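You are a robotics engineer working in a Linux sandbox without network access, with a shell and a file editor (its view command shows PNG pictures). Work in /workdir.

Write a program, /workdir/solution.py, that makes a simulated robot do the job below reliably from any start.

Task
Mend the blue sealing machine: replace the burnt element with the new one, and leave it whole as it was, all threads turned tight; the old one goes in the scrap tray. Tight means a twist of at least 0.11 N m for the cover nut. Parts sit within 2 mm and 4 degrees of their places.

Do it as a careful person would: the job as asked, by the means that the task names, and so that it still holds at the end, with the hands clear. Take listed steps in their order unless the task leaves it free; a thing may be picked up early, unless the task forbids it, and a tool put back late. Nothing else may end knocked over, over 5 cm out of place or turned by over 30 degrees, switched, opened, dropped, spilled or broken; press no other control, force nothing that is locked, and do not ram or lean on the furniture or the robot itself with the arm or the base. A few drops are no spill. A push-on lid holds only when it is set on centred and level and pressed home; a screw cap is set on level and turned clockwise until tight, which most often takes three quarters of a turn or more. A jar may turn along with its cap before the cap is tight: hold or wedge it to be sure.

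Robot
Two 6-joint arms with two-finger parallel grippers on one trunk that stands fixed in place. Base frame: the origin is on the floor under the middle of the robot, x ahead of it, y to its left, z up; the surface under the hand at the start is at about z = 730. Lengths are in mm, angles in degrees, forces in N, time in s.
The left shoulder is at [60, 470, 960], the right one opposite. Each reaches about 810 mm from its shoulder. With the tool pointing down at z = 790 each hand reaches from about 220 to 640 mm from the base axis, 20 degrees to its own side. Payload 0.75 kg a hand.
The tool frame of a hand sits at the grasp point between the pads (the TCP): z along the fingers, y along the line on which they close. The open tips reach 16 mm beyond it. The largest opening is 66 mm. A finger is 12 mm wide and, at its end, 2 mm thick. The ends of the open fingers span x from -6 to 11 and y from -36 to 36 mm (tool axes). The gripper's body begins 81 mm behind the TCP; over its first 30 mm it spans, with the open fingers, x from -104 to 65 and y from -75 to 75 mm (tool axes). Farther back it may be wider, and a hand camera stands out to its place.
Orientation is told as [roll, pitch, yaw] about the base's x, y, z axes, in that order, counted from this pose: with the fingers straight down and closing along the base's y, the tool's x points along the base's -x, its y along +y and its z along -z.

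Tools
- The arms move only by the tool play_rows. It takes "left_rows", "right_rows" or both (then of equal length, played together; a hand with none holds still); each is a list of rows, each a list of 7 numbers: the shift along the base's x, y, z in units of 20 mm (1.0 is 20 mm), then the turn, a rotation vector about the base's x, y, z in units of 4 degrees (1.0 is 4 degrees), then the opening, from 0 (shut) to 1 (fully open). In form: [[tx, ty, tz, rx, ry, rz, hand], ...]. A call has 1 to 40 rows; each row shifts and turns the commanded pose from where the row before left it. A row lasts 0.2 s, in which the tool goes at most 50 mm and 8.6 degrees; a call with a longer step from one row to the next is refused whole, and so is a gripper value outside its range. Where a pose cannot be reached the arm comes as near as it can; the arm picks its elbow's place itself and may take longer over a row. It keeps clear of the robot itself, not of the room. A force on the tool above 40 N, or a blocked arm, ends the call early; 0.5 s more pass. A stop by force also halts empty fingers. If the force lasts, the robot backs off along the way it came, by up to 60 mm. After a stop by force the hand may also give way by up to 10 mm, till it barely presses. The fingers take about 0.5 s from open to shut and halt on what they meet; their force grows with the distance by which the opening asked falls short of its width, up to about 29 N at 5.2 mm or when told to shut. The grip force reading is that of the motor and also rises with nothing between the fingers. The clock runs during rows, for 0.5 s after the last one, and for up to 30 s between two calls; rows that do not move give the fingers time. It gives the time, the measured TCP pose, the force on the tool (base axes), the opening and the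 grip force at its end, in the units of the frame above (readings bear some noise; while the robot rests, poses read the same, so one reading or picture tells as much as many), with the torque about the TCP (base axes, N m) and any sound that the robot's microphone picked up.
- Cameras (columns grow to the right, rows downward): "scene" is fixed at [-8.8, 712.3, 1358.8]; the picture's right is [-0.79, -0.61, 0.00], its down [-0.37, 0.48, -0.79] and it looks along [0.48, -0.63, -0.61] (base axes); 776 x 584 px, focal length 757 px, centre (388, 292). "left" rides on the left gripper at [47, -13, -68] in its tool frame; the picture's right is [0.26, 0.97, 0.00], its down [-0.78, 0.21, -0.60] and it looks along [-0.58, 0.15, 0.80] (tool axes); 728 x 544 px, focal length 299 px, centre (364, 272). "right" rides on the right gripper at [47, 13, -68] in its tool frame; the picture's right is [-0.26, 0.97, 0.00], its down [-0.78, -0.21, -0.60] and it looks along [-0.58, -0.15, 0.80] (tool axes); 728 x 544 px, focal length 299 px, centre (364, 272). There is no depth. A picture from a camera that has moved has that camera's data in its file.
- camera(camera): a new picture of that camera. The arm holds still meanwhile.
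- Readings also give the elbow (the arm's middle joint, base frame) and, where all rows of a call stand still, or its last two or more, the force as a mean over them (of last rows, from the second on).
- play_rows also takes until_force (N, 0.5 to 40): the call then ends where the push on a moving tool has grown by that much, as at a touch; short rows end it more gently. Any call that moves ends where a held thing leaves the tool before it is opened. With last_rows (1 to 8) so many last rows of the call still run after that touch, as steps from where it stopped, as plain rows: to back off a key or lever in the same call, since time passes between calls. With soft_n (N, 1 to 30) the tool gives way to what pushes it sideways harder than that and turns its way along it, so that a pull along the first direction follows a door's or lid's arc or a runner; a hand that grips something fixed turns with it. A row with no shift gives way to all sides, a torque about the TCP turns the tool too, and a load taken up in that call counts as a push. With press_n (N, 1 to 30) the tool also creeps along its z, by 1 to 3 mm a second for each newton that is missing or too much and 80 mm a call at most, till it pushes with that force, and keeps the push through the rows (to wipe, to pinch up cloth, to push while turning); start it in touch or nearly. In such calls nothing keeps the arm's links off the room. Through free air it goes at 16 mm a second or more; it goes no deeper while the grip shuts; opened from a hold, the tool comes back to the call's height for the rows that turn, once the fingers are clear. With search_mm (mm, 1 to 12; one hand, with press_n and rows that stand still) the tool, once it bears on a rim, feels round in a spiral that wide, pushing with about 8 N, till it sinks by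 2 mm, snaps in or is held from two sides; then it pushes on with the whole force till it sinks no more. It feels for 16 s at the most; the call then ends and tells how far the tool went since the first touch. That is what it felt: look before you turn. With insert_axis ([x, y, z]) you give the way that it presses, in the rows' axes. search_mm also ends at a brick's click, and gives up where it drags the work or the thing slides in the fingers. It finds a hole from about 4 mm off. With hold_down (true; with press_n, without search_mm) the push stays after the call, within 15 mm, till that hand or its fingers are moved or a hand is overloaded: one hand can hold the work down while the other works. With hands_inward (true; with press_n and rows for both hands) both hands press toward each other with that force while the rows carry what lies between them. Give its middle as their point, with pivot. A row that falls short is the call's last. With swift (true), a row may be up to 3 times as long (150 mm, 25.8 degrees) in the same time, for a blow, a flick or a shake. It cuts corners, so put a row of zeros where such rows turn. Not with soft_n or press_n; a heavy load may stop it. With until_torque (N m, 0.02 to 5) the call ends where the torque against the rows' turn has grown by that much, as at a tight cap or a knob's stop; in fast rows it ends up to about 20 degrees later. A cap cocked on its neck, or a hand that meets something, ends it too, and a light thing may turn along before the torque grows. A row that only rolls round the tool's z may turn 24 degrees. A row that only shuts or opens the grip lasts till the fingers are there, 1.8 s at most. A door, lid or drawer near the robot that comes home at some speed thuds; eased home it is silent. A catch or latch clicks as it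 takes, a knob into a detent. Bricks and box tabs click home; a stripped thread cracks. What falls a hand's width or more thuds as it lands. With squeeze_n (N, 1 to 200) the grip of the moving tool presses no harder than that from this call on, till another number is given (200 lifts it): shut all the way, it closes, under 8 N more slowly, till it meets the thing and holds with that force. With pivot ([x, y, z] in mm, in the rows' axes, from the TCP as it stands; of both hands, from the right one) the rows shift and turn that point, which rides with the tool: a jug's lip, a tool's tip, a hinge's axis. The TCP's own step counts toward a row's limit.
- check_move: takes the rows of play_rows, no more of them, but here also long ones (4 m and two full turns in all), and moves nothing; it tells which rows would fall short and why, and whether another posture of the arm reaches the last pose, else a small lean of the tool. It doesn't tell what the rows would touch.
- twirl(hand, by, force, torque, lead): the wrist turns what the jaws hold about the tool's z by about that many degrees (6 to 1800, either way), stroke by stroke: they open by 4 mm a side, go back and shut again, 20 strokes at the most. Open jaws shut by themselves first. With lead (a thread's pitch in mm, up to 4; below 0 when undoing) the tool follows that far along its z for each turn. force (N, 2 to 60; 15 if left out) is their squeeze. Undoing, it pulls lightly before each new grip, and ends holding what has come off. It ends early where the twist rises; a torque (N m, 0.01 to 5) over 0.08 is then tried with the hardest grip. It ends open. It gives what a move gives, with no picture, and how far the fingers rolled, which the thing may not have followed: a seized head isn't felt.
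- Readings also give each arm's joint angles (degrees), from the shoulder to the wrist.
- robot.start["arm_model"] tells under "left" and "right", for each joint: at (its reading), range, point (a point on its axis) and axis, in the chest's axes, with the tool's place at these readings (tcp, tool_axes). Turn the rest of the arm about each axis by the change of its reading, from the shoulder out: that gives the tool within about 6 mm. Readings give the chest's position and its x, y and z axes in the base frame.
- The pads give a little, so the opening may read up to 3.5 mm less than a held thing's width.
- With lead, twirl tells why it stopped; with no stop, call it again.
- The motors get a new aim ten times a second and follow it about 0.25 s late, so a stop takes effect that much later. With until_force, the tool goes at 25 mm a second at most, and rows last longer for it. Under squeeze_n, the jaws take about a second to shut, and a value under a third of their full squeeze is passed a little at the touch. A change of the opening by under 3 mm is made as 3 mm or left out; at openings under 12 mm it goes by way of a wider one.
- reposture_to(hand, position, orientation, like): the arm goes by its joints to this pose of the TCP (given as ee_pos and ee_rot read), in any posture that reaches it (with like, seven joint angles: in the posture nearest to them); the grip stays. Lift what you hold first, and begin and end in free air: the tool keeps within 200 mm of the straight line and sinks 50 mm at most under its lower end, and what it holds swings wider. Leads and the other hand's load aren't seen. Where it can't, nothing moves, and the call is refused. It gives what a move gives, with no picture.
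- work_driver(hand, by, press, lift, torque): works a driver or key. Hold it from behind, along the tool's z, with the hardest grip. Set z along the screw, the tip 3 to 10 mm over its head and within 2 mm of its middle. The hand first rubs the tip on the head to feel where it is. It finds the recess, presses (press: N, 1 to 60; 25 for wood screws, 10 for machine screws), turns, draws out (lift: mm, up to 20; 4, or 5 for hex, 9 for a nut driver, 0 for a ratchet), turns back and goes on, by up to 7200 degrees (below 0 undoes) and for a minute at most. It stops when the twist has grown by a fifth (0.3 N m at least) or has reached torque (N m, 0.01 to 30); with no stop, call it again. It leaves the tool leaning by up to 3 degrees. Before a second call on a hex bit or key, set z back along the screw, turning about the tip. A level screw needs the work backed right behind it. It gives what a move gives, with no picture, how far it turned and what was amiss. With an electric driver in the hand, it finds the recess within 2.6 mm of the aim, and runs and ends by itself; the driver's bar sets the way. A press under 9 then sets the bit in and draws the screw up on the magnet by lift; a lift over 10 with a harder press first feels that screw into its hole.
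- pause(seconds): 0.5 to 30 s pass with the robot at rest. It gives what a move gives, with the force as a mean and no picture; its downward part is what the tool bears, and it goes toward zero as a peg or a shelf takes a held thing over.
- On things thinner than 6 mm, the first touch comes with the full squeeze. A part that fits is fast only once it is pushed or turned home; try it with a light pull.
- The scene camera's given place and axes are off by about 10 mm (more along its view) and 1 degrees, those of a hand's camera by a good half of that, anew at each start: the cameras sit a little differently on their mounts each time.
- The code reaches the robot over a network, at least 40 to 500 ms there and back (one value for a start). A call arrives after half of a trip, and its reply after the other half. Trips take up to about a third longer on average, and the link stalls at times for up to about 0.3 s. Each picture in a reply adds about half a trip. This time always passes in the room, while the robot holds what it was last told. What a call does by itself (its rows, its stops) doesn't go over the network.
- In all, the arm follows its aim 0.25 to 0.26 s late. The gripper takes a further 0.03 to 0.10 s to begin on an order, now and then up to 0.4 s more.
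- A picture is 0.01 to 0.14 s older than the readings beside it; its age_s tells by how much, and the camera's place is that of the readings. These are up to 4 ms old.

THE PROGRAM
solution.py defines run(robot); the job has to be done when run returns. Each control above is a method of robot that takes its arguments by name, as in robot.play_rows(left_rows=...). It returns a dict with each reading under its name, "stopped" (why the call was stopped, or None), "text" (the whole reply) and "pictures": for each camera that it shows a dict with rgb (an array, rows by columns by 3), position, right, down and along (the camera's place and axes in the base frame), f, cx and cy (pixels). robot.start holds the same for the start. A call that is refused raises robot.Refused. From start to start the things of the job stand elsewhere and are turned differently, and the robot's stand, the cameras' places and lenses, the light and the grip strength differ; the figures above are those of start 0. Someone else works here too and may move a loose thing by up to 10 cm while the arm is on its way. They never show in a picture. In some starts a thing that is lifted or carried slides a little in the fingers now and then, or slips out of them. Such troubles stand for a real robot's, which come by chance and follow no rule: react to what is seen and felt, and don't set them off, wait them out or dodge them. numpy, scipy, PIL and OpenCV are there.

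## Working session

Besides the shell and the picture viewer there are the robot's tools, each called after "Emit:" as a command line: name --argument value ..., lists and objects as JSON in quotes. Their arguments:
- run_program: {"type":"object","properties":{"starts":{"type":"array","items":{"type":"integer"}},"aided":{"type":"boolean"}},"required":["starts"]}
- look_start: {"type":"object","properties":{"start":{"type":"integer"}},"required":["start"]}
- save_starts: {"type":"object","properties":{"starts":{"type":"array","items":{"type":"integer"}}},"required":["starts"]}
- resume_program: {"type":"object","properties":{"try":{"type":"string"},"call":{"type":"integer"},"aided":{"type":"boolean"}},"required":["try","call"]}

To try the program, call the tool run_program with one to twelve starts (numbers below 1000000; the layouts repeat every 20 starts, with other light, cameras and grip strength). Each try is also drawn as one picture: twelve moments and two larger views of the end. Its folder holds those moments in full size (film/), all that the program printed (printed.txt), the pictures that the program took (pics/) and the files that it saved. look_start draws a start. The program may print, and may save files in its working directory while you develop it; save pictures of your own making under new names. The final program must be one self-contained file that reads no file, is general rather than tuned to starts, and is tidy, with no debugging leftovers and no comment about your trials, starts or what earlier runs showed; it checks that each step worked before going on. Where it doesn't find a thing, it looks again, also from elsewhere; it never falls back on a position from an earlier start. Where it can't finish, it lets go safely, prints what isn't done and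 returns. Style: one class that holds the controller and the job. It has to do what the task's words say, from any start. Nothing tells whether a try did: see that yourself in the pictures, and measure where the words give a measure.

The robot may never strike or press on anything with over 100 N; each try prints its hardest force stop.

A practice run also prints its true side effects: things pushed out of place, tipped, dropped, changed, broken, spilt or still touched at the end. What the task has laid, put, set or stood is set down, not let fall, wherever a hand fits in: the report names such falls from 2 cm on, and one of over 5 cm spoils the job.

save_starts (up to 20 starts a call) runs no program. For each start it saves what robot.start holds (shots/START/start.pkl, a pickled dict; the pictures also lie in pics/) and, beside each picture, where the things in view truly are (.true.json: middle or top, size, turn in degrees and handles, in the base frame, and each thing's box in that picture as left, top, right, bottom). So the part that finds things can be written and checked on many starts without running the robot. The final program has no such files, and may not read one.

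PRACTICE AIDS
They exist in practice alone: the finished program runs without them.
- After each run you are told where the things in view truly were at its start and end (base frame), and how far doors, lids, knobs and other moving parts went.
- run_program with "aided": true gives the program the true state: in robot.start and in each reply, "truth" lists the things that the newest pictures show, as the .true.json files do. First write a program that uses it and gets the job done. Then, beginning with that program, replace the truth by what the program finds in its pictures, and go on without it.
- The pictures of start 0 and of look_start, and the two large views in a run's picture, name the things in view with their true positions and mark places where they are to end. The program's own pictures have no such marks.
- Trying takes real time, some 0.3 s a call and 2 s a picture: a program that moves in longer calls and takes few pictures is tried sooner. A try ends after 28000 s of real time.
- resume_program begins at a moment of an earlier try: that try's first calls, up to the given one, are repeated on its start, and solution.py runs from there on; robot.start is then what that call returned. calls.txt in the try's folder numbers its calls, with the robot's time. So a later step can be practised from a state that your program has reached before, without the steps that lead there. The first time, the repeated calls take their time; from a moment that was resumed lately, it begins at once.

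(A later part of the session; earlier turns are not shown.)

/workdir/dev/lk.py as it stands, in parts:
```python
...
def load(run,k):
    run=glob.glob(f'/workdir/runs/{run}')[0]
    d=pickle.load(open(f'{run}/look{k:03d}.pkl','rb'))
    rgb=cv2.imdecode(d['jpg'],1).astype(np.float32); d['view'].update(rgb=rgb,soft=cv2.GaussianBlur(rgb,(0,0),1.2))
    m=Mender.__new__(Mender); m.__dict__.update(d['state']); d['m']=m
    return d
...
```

View /workdir/runs/046_start108/film.png

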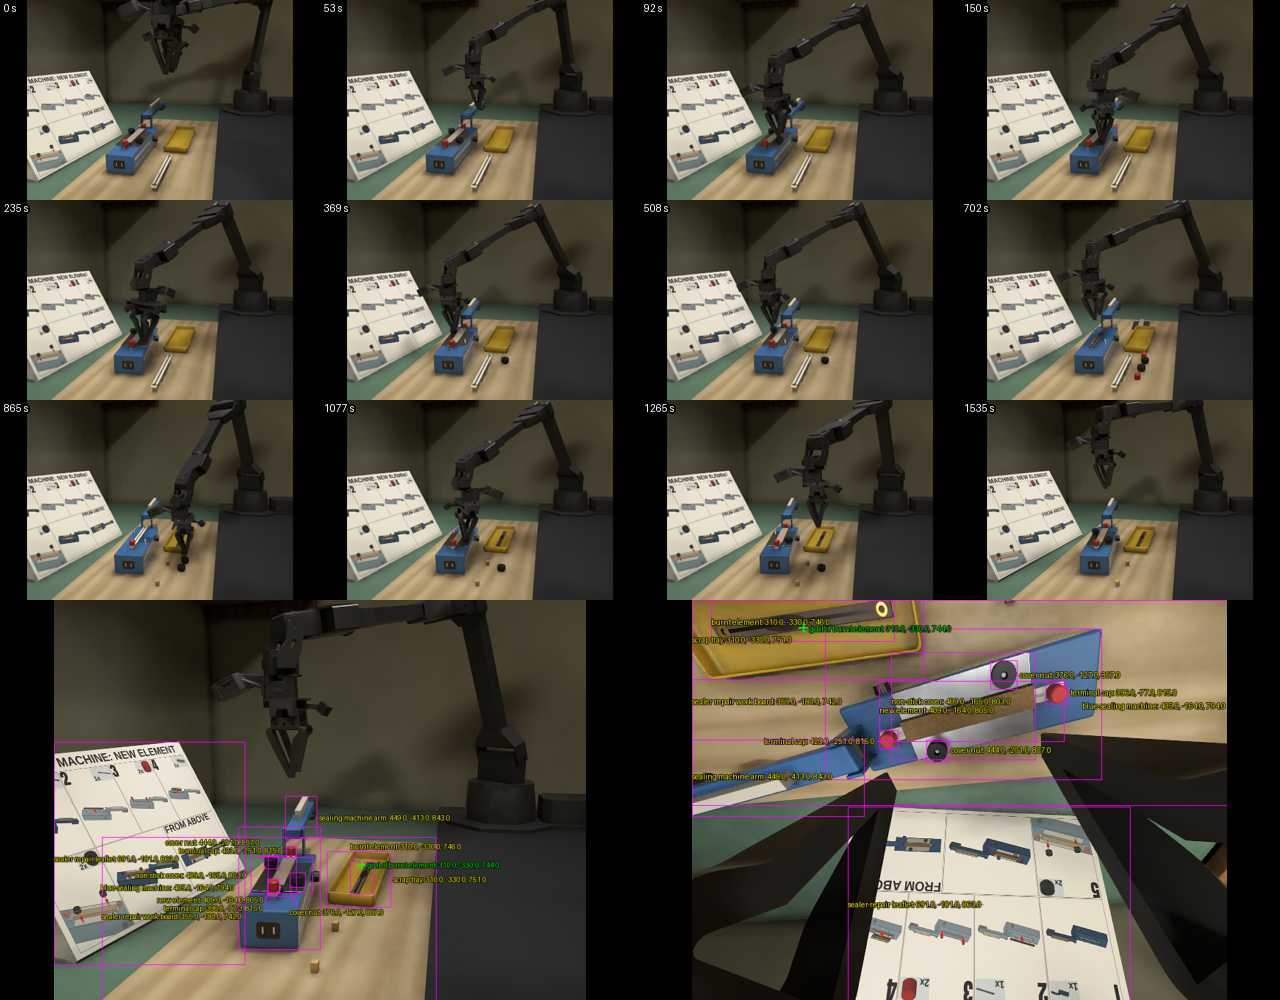

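```bash
cd /workdir && cat dev/vis.py
```

```text
import itertools

import cv2
import numpy as np
from scipy.spatial import ConvexHull
from scipy.spatial.transform import Rotation


def turn(vector):
    """Rotation matrix of a rotation vector in degrees."""
    return Rotation.from_rotvec(vector, degrees=True).as_matrix()


def turn_vector(matrix):
    return Rotation.from_matrix(matrix).as_rotvec(degrees=True)


def frame(position=(0, 0, 0), axes=None):
    pose = np.eye(4)
    pose[:3, 3] = position
    if axes is not None:
        pose[:3, :3] = axes
    return pose


def nudge(step):
    """Pose of a six-vector: a shift in mm and a rotation vector in degrees."""
    return frame(step[:3], turn(step[3:]))


def gap(start, end):
    """The shift and the turn that lead from one pose to another."""
    return np.r_[end[:3, 3] - start[:3, 3], turn_vector(end[:3, :3] @ start[:3, :3].T)]


def between(start, end, share):
    step = gap(start, end) * share
    return frame(start[:3, 3] + step[:3], turn(step[3:]) @ start[:3, :3])


def flat(position, yaw=0.0):
    return frame(position, turn((0, 0, yaw)))


def yaw_of(pose):
    return np.degrees(np.arctan2(-pose[0, 1], pose[1, 1]))


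def raised(pose, height):
    return frame((0, 0, height)) @ pose


def backed(tool, distance):
    return tool @ frame((0, 0, -distance))


def tilt_of(pose):
    return np.degrees(np.arccos(min(abs(pose[2, 2]), 1.0)))


def inverse(pose):
    return frame(-pose[:3, :3].T @ pose[:3, 3], pose[:3, :3].T)


def apply(pose, points):
    return np.asarray(points, float) @ pose[:3, :3].T + pose[:3, 3]


def unit(vectors):
    return vectors / np.maximum(np.linalg.norm(vectors, axis=-1, keepdims=True), 1e-12)


def solid(corners, colour=None, keep=None, hides=True, under=(), spacing=1.5):
    """A convex shape: its faces, and points along its edges that may show as its outline.

    The outline is an edge of the colour, where keep(x, y, z) holds and no part named in under covers it.
    """
    corners = np.asarray(corners, float)
    hull = ConvexHull(corners)
    samples = []
    for face, neighbours in enumerate(hull.neighbors):
        for k, other in enumerate(neighbours):
            first, second = hull.equations[face, :3], hull.equations[other, :3]
            if other < face or first @ second > 1 - 1e-7:
                continue
            a, b = corners[np.delete(hull.simplices[face], k)]
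            length = np.linalg.norm(b - a)
            count = int(np.ceil(length / spacing))
            for t in (np.arange(count) + 0.5) / count:
                samples.append([*(a + t * (b - a)), *((b - a) / length), *first, *second, length / count / spacing])
    samples = np.array(samples)
    samples = samples[samples[:, 12] > 0.05]
    if keep is not None:
        samples = samples[keep(*samples[:, :3].T)]
    return {"planes": np.unique(hull.equations.round(6), axis=0), "samples": samples, "corners": corners,
            "colour": colour, "hides": hides, "under": under}


def box(low, high, radius=0.0):
    low, high = np.array(low, float) + radius, np.array(high, float) - radius
    arc = np.radians(np.linspace(0, 90, 5))
    octant = np.array([[np.cos(a) * np.cos(b), np.sin(a) * np.cos(b), np.sin(b)] for a in arc for b in arc])
    signs = np.array([[x, y, z] for x in (-1, 1) for y in (-1, 1) for z in (-1, 1)])
    points = [np.where(sign < 0, low, high) + radius * octant * sign for sign in signs]
    return np.unique(np.vstack(points).round(6), axis=0)


def lathe(profile, at=(0, 0), sides=40):
    angles = np.arange(sides) * 2 * np.pi / sides
    return [[at[0] + r * np.cos(a), at[1] + r * np.sin(a), z] for r, z in profile for a in angles]


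def project(view, points):
    return points[..., :2] / np.maximum(points[..., 2:], 1e-3) * view["f"] + view["centre"]


def rays(view, pixels):
    flat = (np.asarray(pixels, float) - view["centre"]) / view["f"]
    return np.concatenate([flat, np.ones_like(flat[..., :1])], axis=-1)


def hidden(shape, pose, points):
    """Which of the points (camera frame) lie behind or within the shape."""
    back = inverse(pose)
    eye, normals, offsets = back[:3, 3], shape["planes"][:, :3], shape["planes"][:, 3]
    rate = (apply(back, points) - eye) @ normals.T
    rate[np.abs(rate) < 1e-9] = 1e-9
    cross = -(normals @ eye + offsets) / rate
    enter = np.where(rate < 0, cross, 0).max(axis=1)
    leave = np.where(rate > 0, cross, 1).min(axis=1)
    return np.maximum(enter, 0) < np.minimum(leave, 1)


def outline(view, shape, pose, scene):
    """The visible outline of a shape: body points, pixels, outward normals and weights."""
    s = shape["samples"]
    sight = inverse(pose)[:3, 3] - s[:, :3]
    s = s[((s[:, 6:9] * sight).sum(1) > 0) != ((s[:, 9:12] * sight).sum(1) > 0)]
    points = apply(pose, s[:, :3])
    pixels = project(view, points)
    inside = (points[:, 2] > 10) & (pixels > 5).all(1) & (pixels < view["size"] - 6).all(1)
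    s, points, pixels = s[inside], points[inside], pixels[inside]
    along = project(view, points + 0.1 * s[:, 3:6] @ pose[:3, :3].T) - pixels
    normals = unit(along[:, ::-1] * [1, -1])
    plane = np.cross(points, s[:, 3:6] @ pose[:3, :3].T)
    plane *= np.sign((plane * ((s[:, 6:9] + s[:, 9:12]) @ pose[:3, :3].T)).sum(1))[:, None]
    normals *= np.sign((normals * plane[:, :2]).sum(1))[:, None]
    weights = s[:, 12] * np.minimum(np.linalg.norm(along, axis=1) * 4, 1)
    seen = np.ones(len(s), bool)
    for side in (-3, 3):
        probes = rays(view, pixels + side * normals) * (points[:, 2:] * 0.975 - 1)
        for other, other_pose in scene:
            if other is not shape and other["hides"] and seen.any():
                seen[seen] = ~hidden(other, other_pose, probes[seen])
    return s[seen, :3], pixels[seen], normals[seen], weights[seen]


def shade(rgb, colour):
    """How much pixels look like a colour; a step of 1 is a clear edge."""
    if colour.startswith("not "):
        return 1 - shade(rgb, colour[4:])
    r, g, b = np.moveaxis(rgb, -1, 0)
    total = r + g + b + 25
    if colour == "dark":
        return -np.log(np.maximum(r, b) + 15) / 0.55
    if colour == "pale":
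        return np.log(np.minimum(r, b) + 15) / 0.55
    if colour == "wood":
        return np.minimum(shade(rgb, "brown") * 2, 1) * shade(rgb, "not yellow") * shade(rgb, "not red")
    return np.clip({"blue": (b - r) / total / 0.17,
                    "red": ((r - g) / total - 0.12) / 0.16,
                    "yellow": ((g - b) / total - 0.11) / 0.07,
                    "brown": ((r - b) / total - 0.03) / 0.1,
                    "dim": (125 - np.maximum(r, b)) / 30,
                    "grey": (0.11 - np.maximum(np.abs(r - b), 2 * g - r - b) / total) / 0.07}[colour], 0, 1)


def contrast(inner, outer, colour):
    """How clear an edge of the colour there is between two sets of pixels."""
    if colour == "any":
        return np.linalg.norm(np.log((inner + 15) / (outer + 15)), axis=-1) / 0.55
    return shade(inner, colour) - shade(outer, colour)


def pixels_at(image, pixels):
    return cv2.remap(image, pixels.clip(-9, 9999).astype(np.float32), None, cv2.INTER_LINEAR,
                     borderMode=cv2.BORDER_REPLICATE)


def find_edges(view, pixels, normals, colour, reach):
    """Distance along each normal to the edge of the colour, and how clear that edge is."""
    steps = np.arange(-2 * reach - 8, 2 * reach + 9) / 2
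    across = normals[:, None, ::-1] * [1, -1]
    grid = pixels[:, None] + steps[None, :, None] * normals[:, None]
    profile = sum(pixels_at(view["rgb"], grid + side * across) for side in (-1, 0, 1)) / 3
    middle = np.arange(8, len(steps) - 8)
    drop = sum(contrast(profile[:, middle - k], profile[:, middle + k], colour) for k in range(1, 6)) / 5
    best = np.argmax(drop * np.exp(-0.5 * (steps[middle] / (1.2 * reach)) ** 2), axis=1)
    rows = np.arange(len(pixels))[:, None]
    clear = drop[rows[:, 0], best]
    at = middle[best]
    for _ in range(2):
        window = profile[rows, at[:, None] + np.arange(-4, 5)]
        change = np.diff(window, axis=1)
        rate = np.maximum((change * (window[:, -1:] - window[:, :1])).sum(2), 0) ** 2 + 1e-9
        offsets = steps[at] + (rate * np.arange(-3.5, 4)).sum(1) / rate.sum(1) / 2
        at = np.clip(np.rint((offsets - steps[0]) * 2).astype(int), 4, len(steps) - 5)
    return offsets, np.clip((clear - 0.2) / 0.4, 0, 1)


def best_step(view, shapes, scene, pivot, doubt):
    """The step of a frame, on a grid as wide as the doubt, that lays the shapes in it best on edges."""
    pitches = np.maximum(np.array(doubt) / 4, 1.0)
    counts = (2.5 * np.array(doubt) / pitches).astype(int)
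    cells = np.prod(2 * counts + 1)
    chosen = np.random.default_rng(0).choice(cells, min(cells, 6000), replace=False)
    steps = (np.stack(np.unravel_index(chosen, 2 * counts + 1), axis=1) - counts) * pitches
    turns, score = turn(steps[:, 3:]), np.full(len(steps), 1e-3)
    for shape, pose in shapes:
        points, _, normals, weights = (values[::3] for values in outline(view, shape, pose, scene))
        if len(points):
            moved = apply(inverse(pivot) @ pose, points) @ turns.transpose(0, 2, 1) + steps[:, None, :3]
            pixels = project(view, apply(pivot, moved))
            inner, outer = (pixels_at(view["soft"], pixels + side * normals) for side in (-3, 3))
            score += np.clip(contrast(inner, outer, shape["colour"]), 0, 1) @ weights
    return steps[np.argmax(score * np.exp(-0.01 * ((steps / np.maximum(doubt, 0.1)) ** 2).sum(1)))]


def fit(view, bodies, poses, start, covariance, reaches):
    """Lays the outlines of bodies on the edges of a picture.

    poses(x) gives each body's pose in the camera frame; x holds six-vectors, expected at zero with this covariance.
    Returns x, its new covariance, and for each shift in x the length of outline that tells of it: expected and found.
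    """
    x, known = start, np.linalg.inv(covariance)
    for reach in reaches:
        placed = poses(x)
        moved = [poses(x + step) for step in 1e-3 * np.eye(len(x))]
        scene = [(shape, pose) for body, pose in zip(bodies, placed) for shape in body]
        edges = []
        for index, body in enumerate(bodies):
            for shape in (shape for shape in body if shape["colour"]):
                points, pixels, normals, lengths = outline(view, shape, placed[index], scene)
                if len(points):
                    gaps, clear = find_edges(view, pixels, normals, shape["colour"], reach)
                    shifts = np.array([project(view, apply(other[index], points)) - pixels for other in moved])
                    slopes = (shifts * normals).sum(2).T / 1e-3
                    edges.append((gaps, slopes, lengths, lengths * clear))
        if not edges:
            return start, covariance, *np.zeros((2, len(x) // 6, 3))
        gaps, slopes, lengths, weights = map(np.concatenate, zip(*edges))
        step, scale = np.zeros(len(x)), max(0.7, reach / 4)
        for _ in range(8):
            trust = weights / (1 + ((gaps - slopes @ step) / scale) ** 2) ** 1.5 / scale
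            information = known + slopes.T @ (slopes * trust[:, None])
            step = np.linalg.solve(information, slopes.T @ (trust * gaps) - known @ x)
        x = x + step
    found = weights * (np.abs(gaps - slopes @ step) < 1.3)
    tells = unit(slopes.reshape(len(gaps), -1, 6)[..., :3].round(4)) ** 2
    return x, np.linalg.inv(information), np.tensordot(lengths, tells, 1), np.tensordot(found, tells, 1)


def share_found(expected, found, least=12):
    """How much of an outline was found; little if it is short, or if nothing of it shows where the body ends."""
    return min(found.sum() / max(expected.sum(), least), 0.2 + (found[1] + 2) / (expected[1] + 2))


def guessed(guess):
    """Pose of a guess: a position, two tilts and a yaw."""
    return frame(guess[:3], Rotation.from_euler("xyz", guess[3:], degrees=True).as_matrix())


def scatter(middle, extents, count):
    """Guesses strewn evenly round a middle."""
    return middle + np.random.default_rng(0).uniform(-1, 1, (count, 6)) * extents


def likeness(view, colour):
    """How much each pixel looks like a colour, from 0 to 1; pale is what is paler than its surroundings."""
    if colour.startswith("not "):
        return 1 - likeness(view, colour[4:])
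    if colour != "pale":
        return shade(view["soft"], colour)
    around = cv2.medianBlur(view["soft"].clip(0, 255).astype(np.uint8), 81).astype(np.float32)
    return np.clip(2.5 * contrast(view["soft"], around, colour) - 0.5, 0, 1)


def mark_scorer(view, camera, marks, screens=()):
    """A function that tells, for guesses of a thing's pose, how well the picture shows its marks.

    A mark is a colour and points in the thing's frame. Points behind a screen or off the picture count a little.
    """
    coarse = np.stack(np.meshgrid(*(np.arange(2, size, 4) for size in view["size"])), axis=-1)
    blind = np.zeros(coarse.shape[:2], np.uint8)
    for shape, pose in screens:
        blind |= hidden(shape, pose, 1000 * rays(view, coarse.reshape(-1, 2))).reshape(blind.shape)
    blind = cv2.resize(blind, view["size"].tolist(), interpolation=cv2.INTER_NEAREST)
    planes = [np.pad(np.where(blind, 0.4, likeness(view, colour)), 1, constant_values=0.4) for colour, _ in marks]
    back = inverse(camera)

    def score(guesses):
        if len(guesses) > 10000:
            return np.concatenate([score(part) for part in np.array_split(guesses, 20)])
        axes = back[:3, :3] @ Rotation.from_euler("xyz", guesses[:, 3:], degrees=True).as_matrix()
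        scores = np.ones(len(guesses))
        for plane, (_, points) in zip(planes, marks):
            pixels = project(view, np.array(points) @ axes.transpose(0, 2, 1) + apply(back, guesses[:, None, :3]))
            pixels = np.rint(pixels.clip(-1, view["size"])).astype(int) + 1
            scores *= 0.05 + 0.95 * plane[pixels[..., 1], pixels[..., 0]].mean(1)
        return scores ** (1 / len(marks))

    return score


def leaders(guesses, scores, count):
    """So many of the best guesses that differ in place or face opposite ways, and their scores."""
    chosen, left = [], np.argsort(-scores)[:20000]
    while len(left) and len(chosen) < count:
        chosen.append(left[0])
        apart = guesses[left] - guesses[left[0]]
        left = left[(np.hypot(apart[:, 0], apart[:, 1]) > 18) | (np.cos(np.radians(apart[:, 5])) < -0.5)]
    return guesses[chosen], scores[chosen]


def climb(score, guesses, strides, count):
    """Improves the best guesses by random steps that get shorter; gives so many leaders."""
    chance = np.random.default_rng(0)
    guesses, scores = leaders(guesses, score(guesses), 60)
    for share in 0.85 ** np.arange(16):
        trials = guesses[:, None] + share * np.array(strides) * chance.normal(size=(len(guesses), 40, 6))
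        trials[:, 0] = guesses
        scores = score(trials.reshape(-1, 6)).reshape(len(guesses), -1)
        guesses, scores = trials[np.arange(len(trials)), scores.argmax(1)], scores.max(1)
    return leaders(guesses, scores, count)


def dots(xs, ys, z):
    return [(x, y, z) for x in xs for y in ys]


def rim(x, y, z):
    """Points round a rectangle, as many on its ends as on its sides."""
    shares = np.linspace(-0.85, 0.85, 7)
    return dots((-x, x), shares * y, z) + dots(shares * x, (-y, y), z)
```

```bash
cd /workdir && cat dev/model.py && cat dev/debug.py
```

```text
# The sealer's frame lies on the work board under the middle of its body, y away from the hinge, z up.
# A part's frame lies in the middle of its underside, y along its length. The robot's trunk is in the base frame.
BOARD_Z = 740.0
DECK, PLATE, BED, STRIP = 57.0, 59.0, 63.0, 67.0
RIDGE_TOP, STUD_TOP, POST_TOP = 70.0, 71.5, 75.0
THREAD, PITCH = 6.0, 1.0
STUDS = [(-28.0, 42.0), (28.0, -42.0)]
POSTS = [(0.0, 88.0), (0.0, -88.0)]
NUTS, CAPS, ELEMENTS = ("nut 1", "nut 2"), ("cap 1", "cap 2"), ("old element", "new element")
OLD, NEW = ELEMENTS
HOMES = {**{nut: frame((*stud, PLATE)) for nut, stud in zip(NUTS, STUDS)},
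         **{cap: frame((*post, STRIP)) for cap, post in zip(CAPS, POSTS)},
         "cover": frame((0, 0, DECK)), OLD: frame((0, 0, BED)), NEW: frame((0, 0, BED))}

BODY = box((-40, -135, 0), (40, 135, DECK), 4)
EYELETS = [lathe([(5.75, 3.9), (5.75, 4)], post, 24) for post in POSTS]
TIP = 16.0
FINGER_END = np.array([(-2.15, 0.26, TIP), (7.75, 0.26, TIP), (8.15, 1.5, TIP), (-2.15, 1.5, TIP),
                       (-5.45, 0.26, -14), (10.25, 0.26, -14), (14.45, 13.75, -14), (-5.45, 13.75, -14)])
FINGER_ROOT = np.array([*FINGER_END[4:], (-20, 0.26, -60), (15, 0.26, -60), (27, 36, -45), (-11, 36, -45)])
FINGER_LINK = np.array(box((-14, 8, -70), (12, 62, -24)))
FINGERS = {"finger 0": -1, "finger 1": 1}
SHAPES = {
    "sealer": [
        solid(BODY, "blue", lambda x, y, z: (z > 8) & (abs(y) > 75)),
        solid(BODY, "blue", lambda x, y, z: (z > 8) & (abs(y) <= 75), hides=False, under=("cover",)),
        solid(box((-21, -137, DECK), (21, -115, 109))),
        solid(box((-16, -365, 86), (16, -115, 116))),
        solid(box((-8, -325, 110), (8, -180, 134))),
        solid(box((-51, -102, 18), (-40, -78, 42))),
        solid(box((-4.3, -98, BED - 1), (4.3, 98, BED)), "not blue", under=ELEMENTS),
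        *(solid(lathe([(2.4, BED), (2.4, 72), (1.3, POST_TOP)], post, 20), "brown", lambda x, y, z: z > BED + 1,
                under=ELEMENTS, spacing=1) for post in POSTS),
        *(solid(lathe([(3, DECK), (3, STUD_TOP - 0.7), (2.3, STUD_TOP)], stud, 20), "not blue",
                lambda x, y, z: z > DECK + 3, under=("cover",), spacing=1) for stud in STUDS)],
    "nut": [solid(lathe([(10.75, 4.8), (11.15, 5.3), (11.15, 16.3), (10.75, 17)]), "any"),
            solid(lathe([(3.1, 16.9), (3.1, 17)], sides=20), "dark", hides=False, spacing=1)],
    "cap": [solid(lathe([(7.65, 0), (7.97, 13.7), (7.1, 15)]), "red")],
    "cover": [
        solid(box((-38, -70, 0), (38, 70, 2)), "grey", lambda x, y, z: (abs(x) > 13) & (abs(x) < 35)),
        solid(box((-38, -70, 0), (38, 70, 2)), "grey", lambda x, y, z: abs(x) > 37, hides=False, under=("cover",)),
        solid(box((-11, -70, 2), (11, 70, RIDGE_TOP - DECK)), "brown", lambda x, y, z: (z > 12.9) & (abs(y) < 69)),
        *(solid(lathe([(3.8, 0.9), (3.8, 1.1)], stud, 24), "any", hides=False, under=("cover",), spacing=1)
          for stud in STUDS)],
    "old": [solid(box((-7, -98, 0), (7, 98, 4)), "dark", under=(OLD,)),
            *(solid(eyelet, "yellow", hides=False, under=CAPS, spacing=1) for eyelet in EYELETS)],
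    "new": [solid(box((-7, -98, 0), (7, 98, 4))),
            solid(box((-7, -98, 3.9), (7, 98, 4)), "pale", hides=False, under=("cover",)),
            *(solid(eyelet, "not pale", hides=False, under=CAPS) for eyelet in EYELETS),
            *(solid(lathe([(2.85, 3.9), (2.85, 4)], post, 20), "dark", hides=False, under=(NEW,), spacing=0.7)
              for post in POSTS)],
    "blocks": [solid(box((-5, y - 5, -14), (5, y + 5, -0.5))) for y in (-60, 60)],
    "trunk": [solid(box((-200, -700, BOARD_Z), (180, 700, 850)), spacing=100)],
    "tray": [solid([p for x in (-30, 30) for y in (-115, 115) for p in lathe([(10, 0), (10, 22)], (x, y), 16)],
                   "yellow", lambda x, y, z: z > 21, hides=False),
             solid(box((-35, -120, 0), (35, 120, 4)))],
    **{finger: [solid(FINGER_END * (1, side, 1), "dark", lambda x, y, z: (z > -13.9) & ((x > 0) | (abs(y) < 0.3))),
                solid(FINGER_ROOT * (1, side, 1)), solid(FINGER_LINK * (1, side, 1))] for finger, side in FINGERS.items()},
}
MARKS = {
    "whole sealer": [("blue", dots((-30, -18, 18, 30), (-105, -85, 80, 95, 110, 125), DECK)),
                     ("blue", dots((-12, 12), (-135, -150, -165, -180), 100)),
                     ("not blue", dots((-20, 0, 20), (-50, -25, 0, 25, 50), 65) + dots((0,), (230, 260), 65)),
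                     ("red", dots((0,), (-88, 88), 78))],
    "sealer": [("blue", dots((-34, -20, 20, 34), (-108, -90, 80, 104, 128), DECK)), ("not blue", rim(50, 145, DECK))],
    "nut": [("grey", lathe([(7, 17)], sides=12)), ("not grey", lathe([(21, 17)], sides=16))],
    "cap": [("red", lathe([(4, 15)], sides=8)), ("not red", lathe([(17, 15)], sides=16))],
    "cover": [("grey", dots((-33, -18, 18, 33), range(-64, 65, 16), 2)), ("not grey", rim(45, 77, 2)),
              ("brown", dots((-6, 6), range(-64, 65, 16), 13))],
    "old": [("dim", dots((-3, 3), range(-75, 76, 15), 4)), ("not dim", rim(13, 105, 4)),
            ("yellow", dots((-4, 4), (-88, 88), 4))],
    "new": [("pale", dots((-4, 4), range(-75, 76, 15), 4)), ("not pale", dots((-13, 13), range(-90, 91, 20), 4)),
            ("pale", dots((-4, 4), (-78, 78), 4)), ("not pale", dots((-3, 3), (-104, 104), 4) + dots((0,), (-88, 88), 4))],
    "tray": [("yellow", rim(32, 117, 20)), ("not yellow", rim(50, 135, 20))],
}
WOOD = np.array([168.0, 148.0, 112.0])
TWINS = {name: other for pair in (NUTS, CAPS, ELEMENTS) for name, other in (pair, pair[::-1])}

# For each kind of part: the grasp point in its frame, its width and the opening to come with.
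GRIPS = {"nut": ((2, 0, 22), 22.5, 32), "cap": ((0, 0, 19), 16, 27), "cover": ((0, 0, 21), 22, 34),
         "old": ((0, 0, 13.5), 14, 26), "new": ((0, 48, 13.5), 14, 26)}
# Heights of a part's underside: where it meets the tips of its pins, and where it comes to rest on them.
SEATS = {"nut": (STUD_TOP - 0.8, PLATE + THREAD), "cap": (POST_TOP, STRIP), "cover": (STUD_TOP, DECK), "new": (POST_TOP, BED)}
STROKE, TIGHT, LEAN = 334.0, 0.12, 22.0
TRAVEL_Z = 145.0
REACH = (260.0, 560.0)
LOOKOUTS = [(-165, 40), (-10, 240), (-110, -330), (-90, 60), (-110, -130), (-110, 260), (70, 100), (70, -150)]
STEPS = [("calibrate", "arm"), ("locate", "tray"), ("survey", NEW),
         *(("park", name) for name in (*NUTS, "cover", *CAPS)), ("scrap", OLD),
         *(("fit", name) for name in (NEW, *CAPS, "cover")), *(("tighten", nut) for nut in NUTS), ("inspect", "sealer")]

# The arm: which of the seven readings are joints, and per joint its dead band (degrees),
# the lead that bears the arm's weight (degrees) and its stiffness (N m a radian).
DOWN = np.diag([-1.0, 1.0, -1.0])
JOINTS = [0, 1, 3, 4, 5, 6]
FRICTION = np.array([0.22, 0.65, 0.35, 0.25, 0.12, 0.42])
SAG = np.array([0.0, -0.68, -0.5, 0.0, 0.0, 0.0])
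STIFFNESS = np.array([43.0, 265.0, 250.0, 10.0, 37.0, 10.4])
WRIST = np.eye(6)[5]
STILL = np.zeros(6)

# How far a body may be from where it is believed to be: mm along, and degrees about, its own axes.
LEVEL = (0, 0, 1.2, 0.3, 0.3, 0)
SLID = (2.5, 2.5, 0, 0, 0, 1.0)
PLAY = (0.6, 0.6, 0, 0, 0, 0.3)
ROUND = ("nut", "cap")
STRIPS = ("old", "new")
LOOSE = {**dict.fromkeys(ROUND, (3, 3, 0.3, 0, 0, 0)), **dict.fromkeys(STRIPS, (3, 3, 1, 0, 0, 1.5)),
         "cover": (3, 3, 0.3, 0, 0, 1.5), "tray": (4, 4, 0.3, 0, 0, 2), "sealer": SLID}
ASKEW = {**dict.fromkeys(STRIPS, (3, 3, 2, 1.5, 0, 1.5)), "cover": (3, 3, 2, 1.5, 1.5, 1.5)}
HELD = {**dict.fromkeys(ROUND, (2, 0.3, 1, 0, 0, 0)), **dict.fromkeys((*STRIPS, "cover"), (0.5, 2, 1, 1, 0.3, 0.5))}
SLIPPED = {**dict.fromkeys(ROUND, (5, 0, 4, 0, 4, 0)), **dict.fromkeys((*STRIPS, "cover"), (0, 5, 3, 4, 0, 0))}
SEATED = {"nut": (0.3, 0.3, 2, 0, 0, 0), "cap": (0.3, 0.3, 2, 0, 0, 0), "cover": (1, 1, 1, 0.5, 0.5, 0.6),
          "new": (0.4, 0.4, 1, 1, 0, 0.2)}
# The ways in which a thing that is sought may lie: how high over the ground, and how far from that it may be.
LYING = {**dict.fromkeys(ROUND, [(0, (4, 4, 5, 0, 0, 0))]),
         **dict.fromkeys(STRIPS, [(0, (4, 6, 2, 0, 0, 2)), (14, (4, 6, 2, 0, 0, 2)), (5, (4, 6, 8, 4, 0, 2))]),
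         **dict.fromkeys(("tray", "sealer"), [(0, (6, 6, 0, 0, 0, 2))]),
         "cover": [(0, (6, 6, 2, 0, 0, 3)), (0, (6, 6, 8, 5, 5, 3))]}


def kind(name):
    return name if name in SHAPES else name.split()[0]


def upright(position, yaw=0.0):
    """Pose of the tool pointing straight down."""
    return flat(position, yaw) @ frame(axes=DOWN)


def half_size(name):
    return np.abs(SHAPES[kind(name)][0]["corners"][:, :2]).max(0)


def hand_points(opening):
    """Points over the fingers and the gripper's body, in the tool's frame."""
    finger = [corners[:4] + share * (corners[4:] - corners[:4])
              for corners in (FINGER_END, FINGER_ROOT) for share in np.linspace(0, 1, 9)]
    link = dots((-18, 18), (0, 8, 17, 26), -16) + dots((-18, 18), (34, 42), -35)
    finger = np.vstack([*finger, link]) + (0, opening / 2, 0)
    return np.vstack([finger, finger * (1, -1, 1), dots(np.linspace(-104, 65, 12), np.linspace(-75, 75, 11), -81)])


import os as _os
import pickle as _pickle
import traceback as _traceback
from PIL import Image as _Image
np.set_printoptions(precision=2, suppress=True, linewidth=200)
_log = None


def log(*a):
    global _log
    _log = _log or open("log.txt", "w", buffering=1)
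    print(*a, file=_log)


class Counted:
    def __init__(self, robot, calls=0):
        self._robot, self.calls, self.start, self.Refused = robot, calls, robot.start, robot.Refused
        self.truth = {}

    def __getattr__(self, name):
        def call(**k):
            self.calls += 1
            reply = getattr(self._robot, name)(**k)
            if reply.get("truth"):
                self.truth = reply["truth"]
            skip = ("stops so far", "t:", "left_", "right_", "chest", "left joints", "right joints")
            text = " | ".join(l for l in reply["text"].split("\n") if l.strip() and not l.startswith(skip))
            if text and name != "camera":
                log(f"   [{self.calls}] {text[:300]}")
            return reply
        return call


def draw(view, bodies, placed, scale=2):
    image = cv2.resize(view["rgb"], None, fx=scale, fy=scale, interpolation=cv2.INTER_CUBIC).clip(0, 255).astype(np.uint8)
    scene = [(s, p) for b, p in zip(bodies, placed) for s in b]
    for shape, pose in scene:
        if shape["colour"]:
            for p in outline(view, shape, pose, scene)[1]:
                cv2.circle(image, tuple(np.rint(((p + .5) * scale - .5) * 16).astype(int)), 10, (0, 255, 0), -1, cv2.LINE_AA, 4)
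    return image


class Dev(Mender):
    shots = 0
    trace = False

    def __init__(self, robot, state=None):
        if state is None:
            super().__init__(Counted(robot))
        else:
            d = _pickle.load(open("/workdir/runs/" + state + ".pkl", "rb"))
            self.__dict__.update(d["state"])
            self.robot = Counted(robot, d.get("calls", 0))
            Dev.shots = d.get("shots", 0)
            self.__dict__.setdefault("rooms", {})
            self.__dict__.setdefault("absent", set())
            self.__dict__.setdefault("tried", [])
            self.ranges = np.array(robot.start["arm_model"][self.hand]["range"])[JOINTS] if "arm_model" in robot.start else np.array([[-175, 175], [-104, 70], [2, 178], [-175, 175], [-105, 126], [-175, 175]])
            self.todo = [t for t in self.todo if not (t[0] == "fit" and t[1] in NUTS)]

    def truth(self, name):
        return [t["centre"] + [t["yaw"], t["tilt"]] for t in self.robot.truth if name in t["name"] and "yaw" in t and "centre" in t]

    def say(self, tag=""):
        tool = self.where("tool")
        rel = inverse(self.where("sealer")) @ tool
        log(f"{tag} [{self.robot.calls}] t={self.now['t']} p={rel[:3, 3]} yaw={yaw_of(rel):.1f} tilt={np.degrees(rel[:2, 2])} F={self.sense('contact_force')} M={self.sense('moment')} w={self.sense('width')} g={self.sense('gripper_force')} lag={self.aim - self.angles - SAG}")

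    def steer(self, aims, rest=2, **options):
        stopped = super().steer(aims, rest, **options)
        if "sealer" in self.poses and hasattr(self, "angles"):
            self.say("      .")
        return stopped

    def state(self):
        state = {k: v for k, v in self.__dict__.items() if k not in ("robot", "now", "replies")}
        state["replies"] = ""
        state["now"] = {k: v for k, v in self.now.items() if k not in ("pictures", "truth")}
        return state

    def dump(self, name, **more):
        _pickle.dump({"state": self.state(), "calls": self.robot.calls, "shots": Dev.shots, **more}, open(name + ".pkl", "wb"))

    def checkpoint(self, name):
        self.dump(name)
        log("== checkpoint", name, self.robot.calls, self.now["t"])

    def keep(self, view, **more):
        Dev.shots += 1
        slim = {k: v for k, v in view.items() if k not in ("rgb", "soft")}
        jpg = cv2.imencode(".jpg", view["rgb"].clip(0, 255).astype(np.uint8), [cv2.IMWRITE_JPEG_QUALITY, 96, cv2.IMWRITE_JPEG_SAMPLING_FACTOR, cv2.IMWRITE_JPEG_SAMPLING_FACTOR_444])[1]
        self.dump(f"look{Dev.shots:03d}", view=slim, jpg=jpg, truth=self.robot.truth, **more)

    quiet = False

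    def fit_view(self, view, doubts, covariance=None, reaches=(6, 4, 3)):
        steps, covariance, outlines = super().fit_view(view, doubts, covariance, reaches)
        if not Dev.quiet:
            layout = self.layout(steps)
            self.keep(view, doubts=doubts, x=np.ravel(list(steps.values())), placed=[inverse(layout["camera"]) @ layout[n] for n in self.bodies()])
            log(f"look {Dev.shots} [{self.robot.calls}]", " ".join(f"{n}:{share_found(*outlines[n]):.2f}/{outlines[n][0].sum():.0f}{s[np.array(doubts[n]) > 0]}" for n, s in steps.items()))
        return steps, covariance, outlines

    def best_fit(self, name, carrier, poses, doubt, view):
        Dev.quiet = True
        best = super().best_fit(name, carrier, poses, doubt, view)
        Dev.quiet = False
        pose = best[1] if best[1] is None else self.where(carrier) @ best[1]
        self.keep(view, spot=(name, (best[0], pose)))
        log(f"spot {Dev.shots} [{self.robot.calls}] {name} in {carrier} of {len(poses)} {best[0]:.2f}", pose is not None and f"{pose[:3, 3]} yaw {yaw_of(pose):.1f} tilt {tilt_of(pose):.1f}")
        return best

    def sight_sealer(self, *a):
        r = super().sight_sealer(*a)
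        log("sight", r[0], r[1][:3, 3], yaw_of(r[1]))
        return r

    def truths(self):
        short = {"new element": "new", "non-stick cover": "cover", "terminal cap": "cap", "cover nut": "nut", "burnt element": "old", "blue sealing machine": "sealer", "scrap tray": "tray"}
        return " ".join(f"{short[t['name']]}({','.join(str(int(v)) for v in t['centre'])};{t['yaw']:.0f};{t['tilt']:.0f})" for t in self.robot.truth if t["name"] in short and "yaw" in t and "centre" in t)

    def attempt(self, action, *arguments):
        def wrapped(*a):
            try:
                action(*a)
            except Exception as mishap:
                self.mishaps = getattr(self, "mishaps", 0) + 1
                log("== MISHAP", action.__name__, a, repr(mishap), " <- ".join(f.name for f in _traceback.extract_tb(mishap.__traceback__)[::-1]))
                log("   truth", self.truths())
                print(f"mishap t={self.now['t']:.0f} call {self.robot.calls}", action.__name__, *[x for x in a if isinstance(x, str)], str(mishap)[:90])
                self.checkpoint(f"mishap{self.mishaps}")
                raise
        result = super().attempt(wrapped, *arguments)
        if not result and self.todo and action.__name__ == self.todo[0][0]:
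            log("   truth", self.truths())
            todo, self.todo = self.todo, self.todo[1:]
            self.checkpoint("_".join(todo[0]).replace(" ", ""))
            self.todo = todo
        return result

    def see_nut(self, nut):
        super().see_nut(nut)
        log(f"   rise {self.rise(nut):.2f}", self.truth("cover nut"), self.truth("blue"))

    def wrench(self, nut, by, pace, **options):
        result = super().wrench(nut, by, pace, **options)
        log("   wrench", by, result, apply(inverse(self.where("tool")), self.where(nut)[:3, 3]))
        return result
```

```bash
cd /workdir && cat > /tmp/creep.py <<'EOF'
import sys,glob,pickle,numpy as np
np.set_printoptions(precision=1,suppress=True,linewidth=220)
names="survey_newelement park_nut1 park_nut2 park_cover park_cap1 park_cap2 scrap_oldelement fit_newelement fit_cap1 fit_cap2 fit_cover tighten_nut1 tighten_nut2".split()
for r in sorted(glob.glob(f'runs/{sys.argv[1]}_*')):
    out=[];last=None
    for n in names:
        try: s=pickle.load(open(f'{r}/{n}.pkl','rb'))['state']['poses']['sealer']
        except Exception as e: continue
        v=np.array([s[0,3],s[1,3],np.degrees(np.arctan2(-s[0,1],s[1,1]))])
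        if last is not None and np.abs(v-last).max()>0.8: out.append(f"{n[:3]}{n.split('_')[1][:4]}{v-last}")
        last=v
    print(r[5:],' '.join(out))
EOF
python3 /tmp/creep.py 046; ls runs/046_start108 | grep -v look | head -40
```

```text
046_start108 parnut1[-11.5  -1.3   5.4] tignut1[-6.6  0.3  3.5] tignut2[-1.2 -0.9 -0.1]
046_start110 parnut1[-4.3 -1.   1.9] parcove[-0.5 -1.2 -0.2] parcap1[0.9 1.6 0.1] parcap2[-1.1 -0.4  0. ] tignut1[-5.1 -0.4  2.5]
046_start119 parnut1[-1.2 -0.   0.5] parcove[-0. -1.  0.] parcap1[-0.4  1.3 -0.2] tignut1[-5.9 -0.7  2.8]
046_start127 parnut1[-7.  -1.2  3.3] parcove[-0.2 -1.1 -0.2] parcap2[1.  0.4 0.2] tignut1[-12.2  -2.4   5.9]
046_start128 parnut1[-1.6 -0.4  0.7] tignut1[-5.9 -1.1  2.7]
046_start138 parnut1[-4.8  0.3  2.3] tignut1[-9.5 -0.9  4.3]
046_start66 parnut1[-1.1  0.5  0.5] parcap1[-0.3  0.9 -0.3] parcap2[ 0.7 -0.9  0.3] tignut1[-1.4  1.2  0.2]
046_start69 parcap2[ 1.  -0.4  0.2]
046_start71 parnut1[-0.8  0.7  0. ] parcove[ 0.1 -1.5 -0.4] parcap1[-0.7  1.8 -0.3] tignut1[-2.6  1.   0.9] tignut2[-0.8  1.4  0.2]
046_start72 tignut1[-1.1  1.1  0.2]
046_start81 parnut1[-1.3  0.2 -0.2] parcap1[-0.3  1.1 -0.3] tignut1[-2.   1.1  0.6] tignut2[-0.3  1.   0.1]
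046_start84 parcap2[ 1.  -0.8  0.3] tignut1[-1.7  1.3  0.5]
calibrate_arm.pkl
calls.txt
film
film.png
fit_cap1.pkl
fit_cap2.pkl
fit_cover.pkl
fit_newelement.pkl
inspect_sealer.pkl
locate_tray.pkl
log.txt
mishap1.pkl
park_cap1.pkl
park_cap2.pkl
park_cover.pkl
park_nut1.pkl
park_nut2.pkl
pics
printed.txt
scrap_oldelement.pkl
solution.py
survey_newelement.pkl
tighten_nut1.pkl
tighten_nut2.pkl
```

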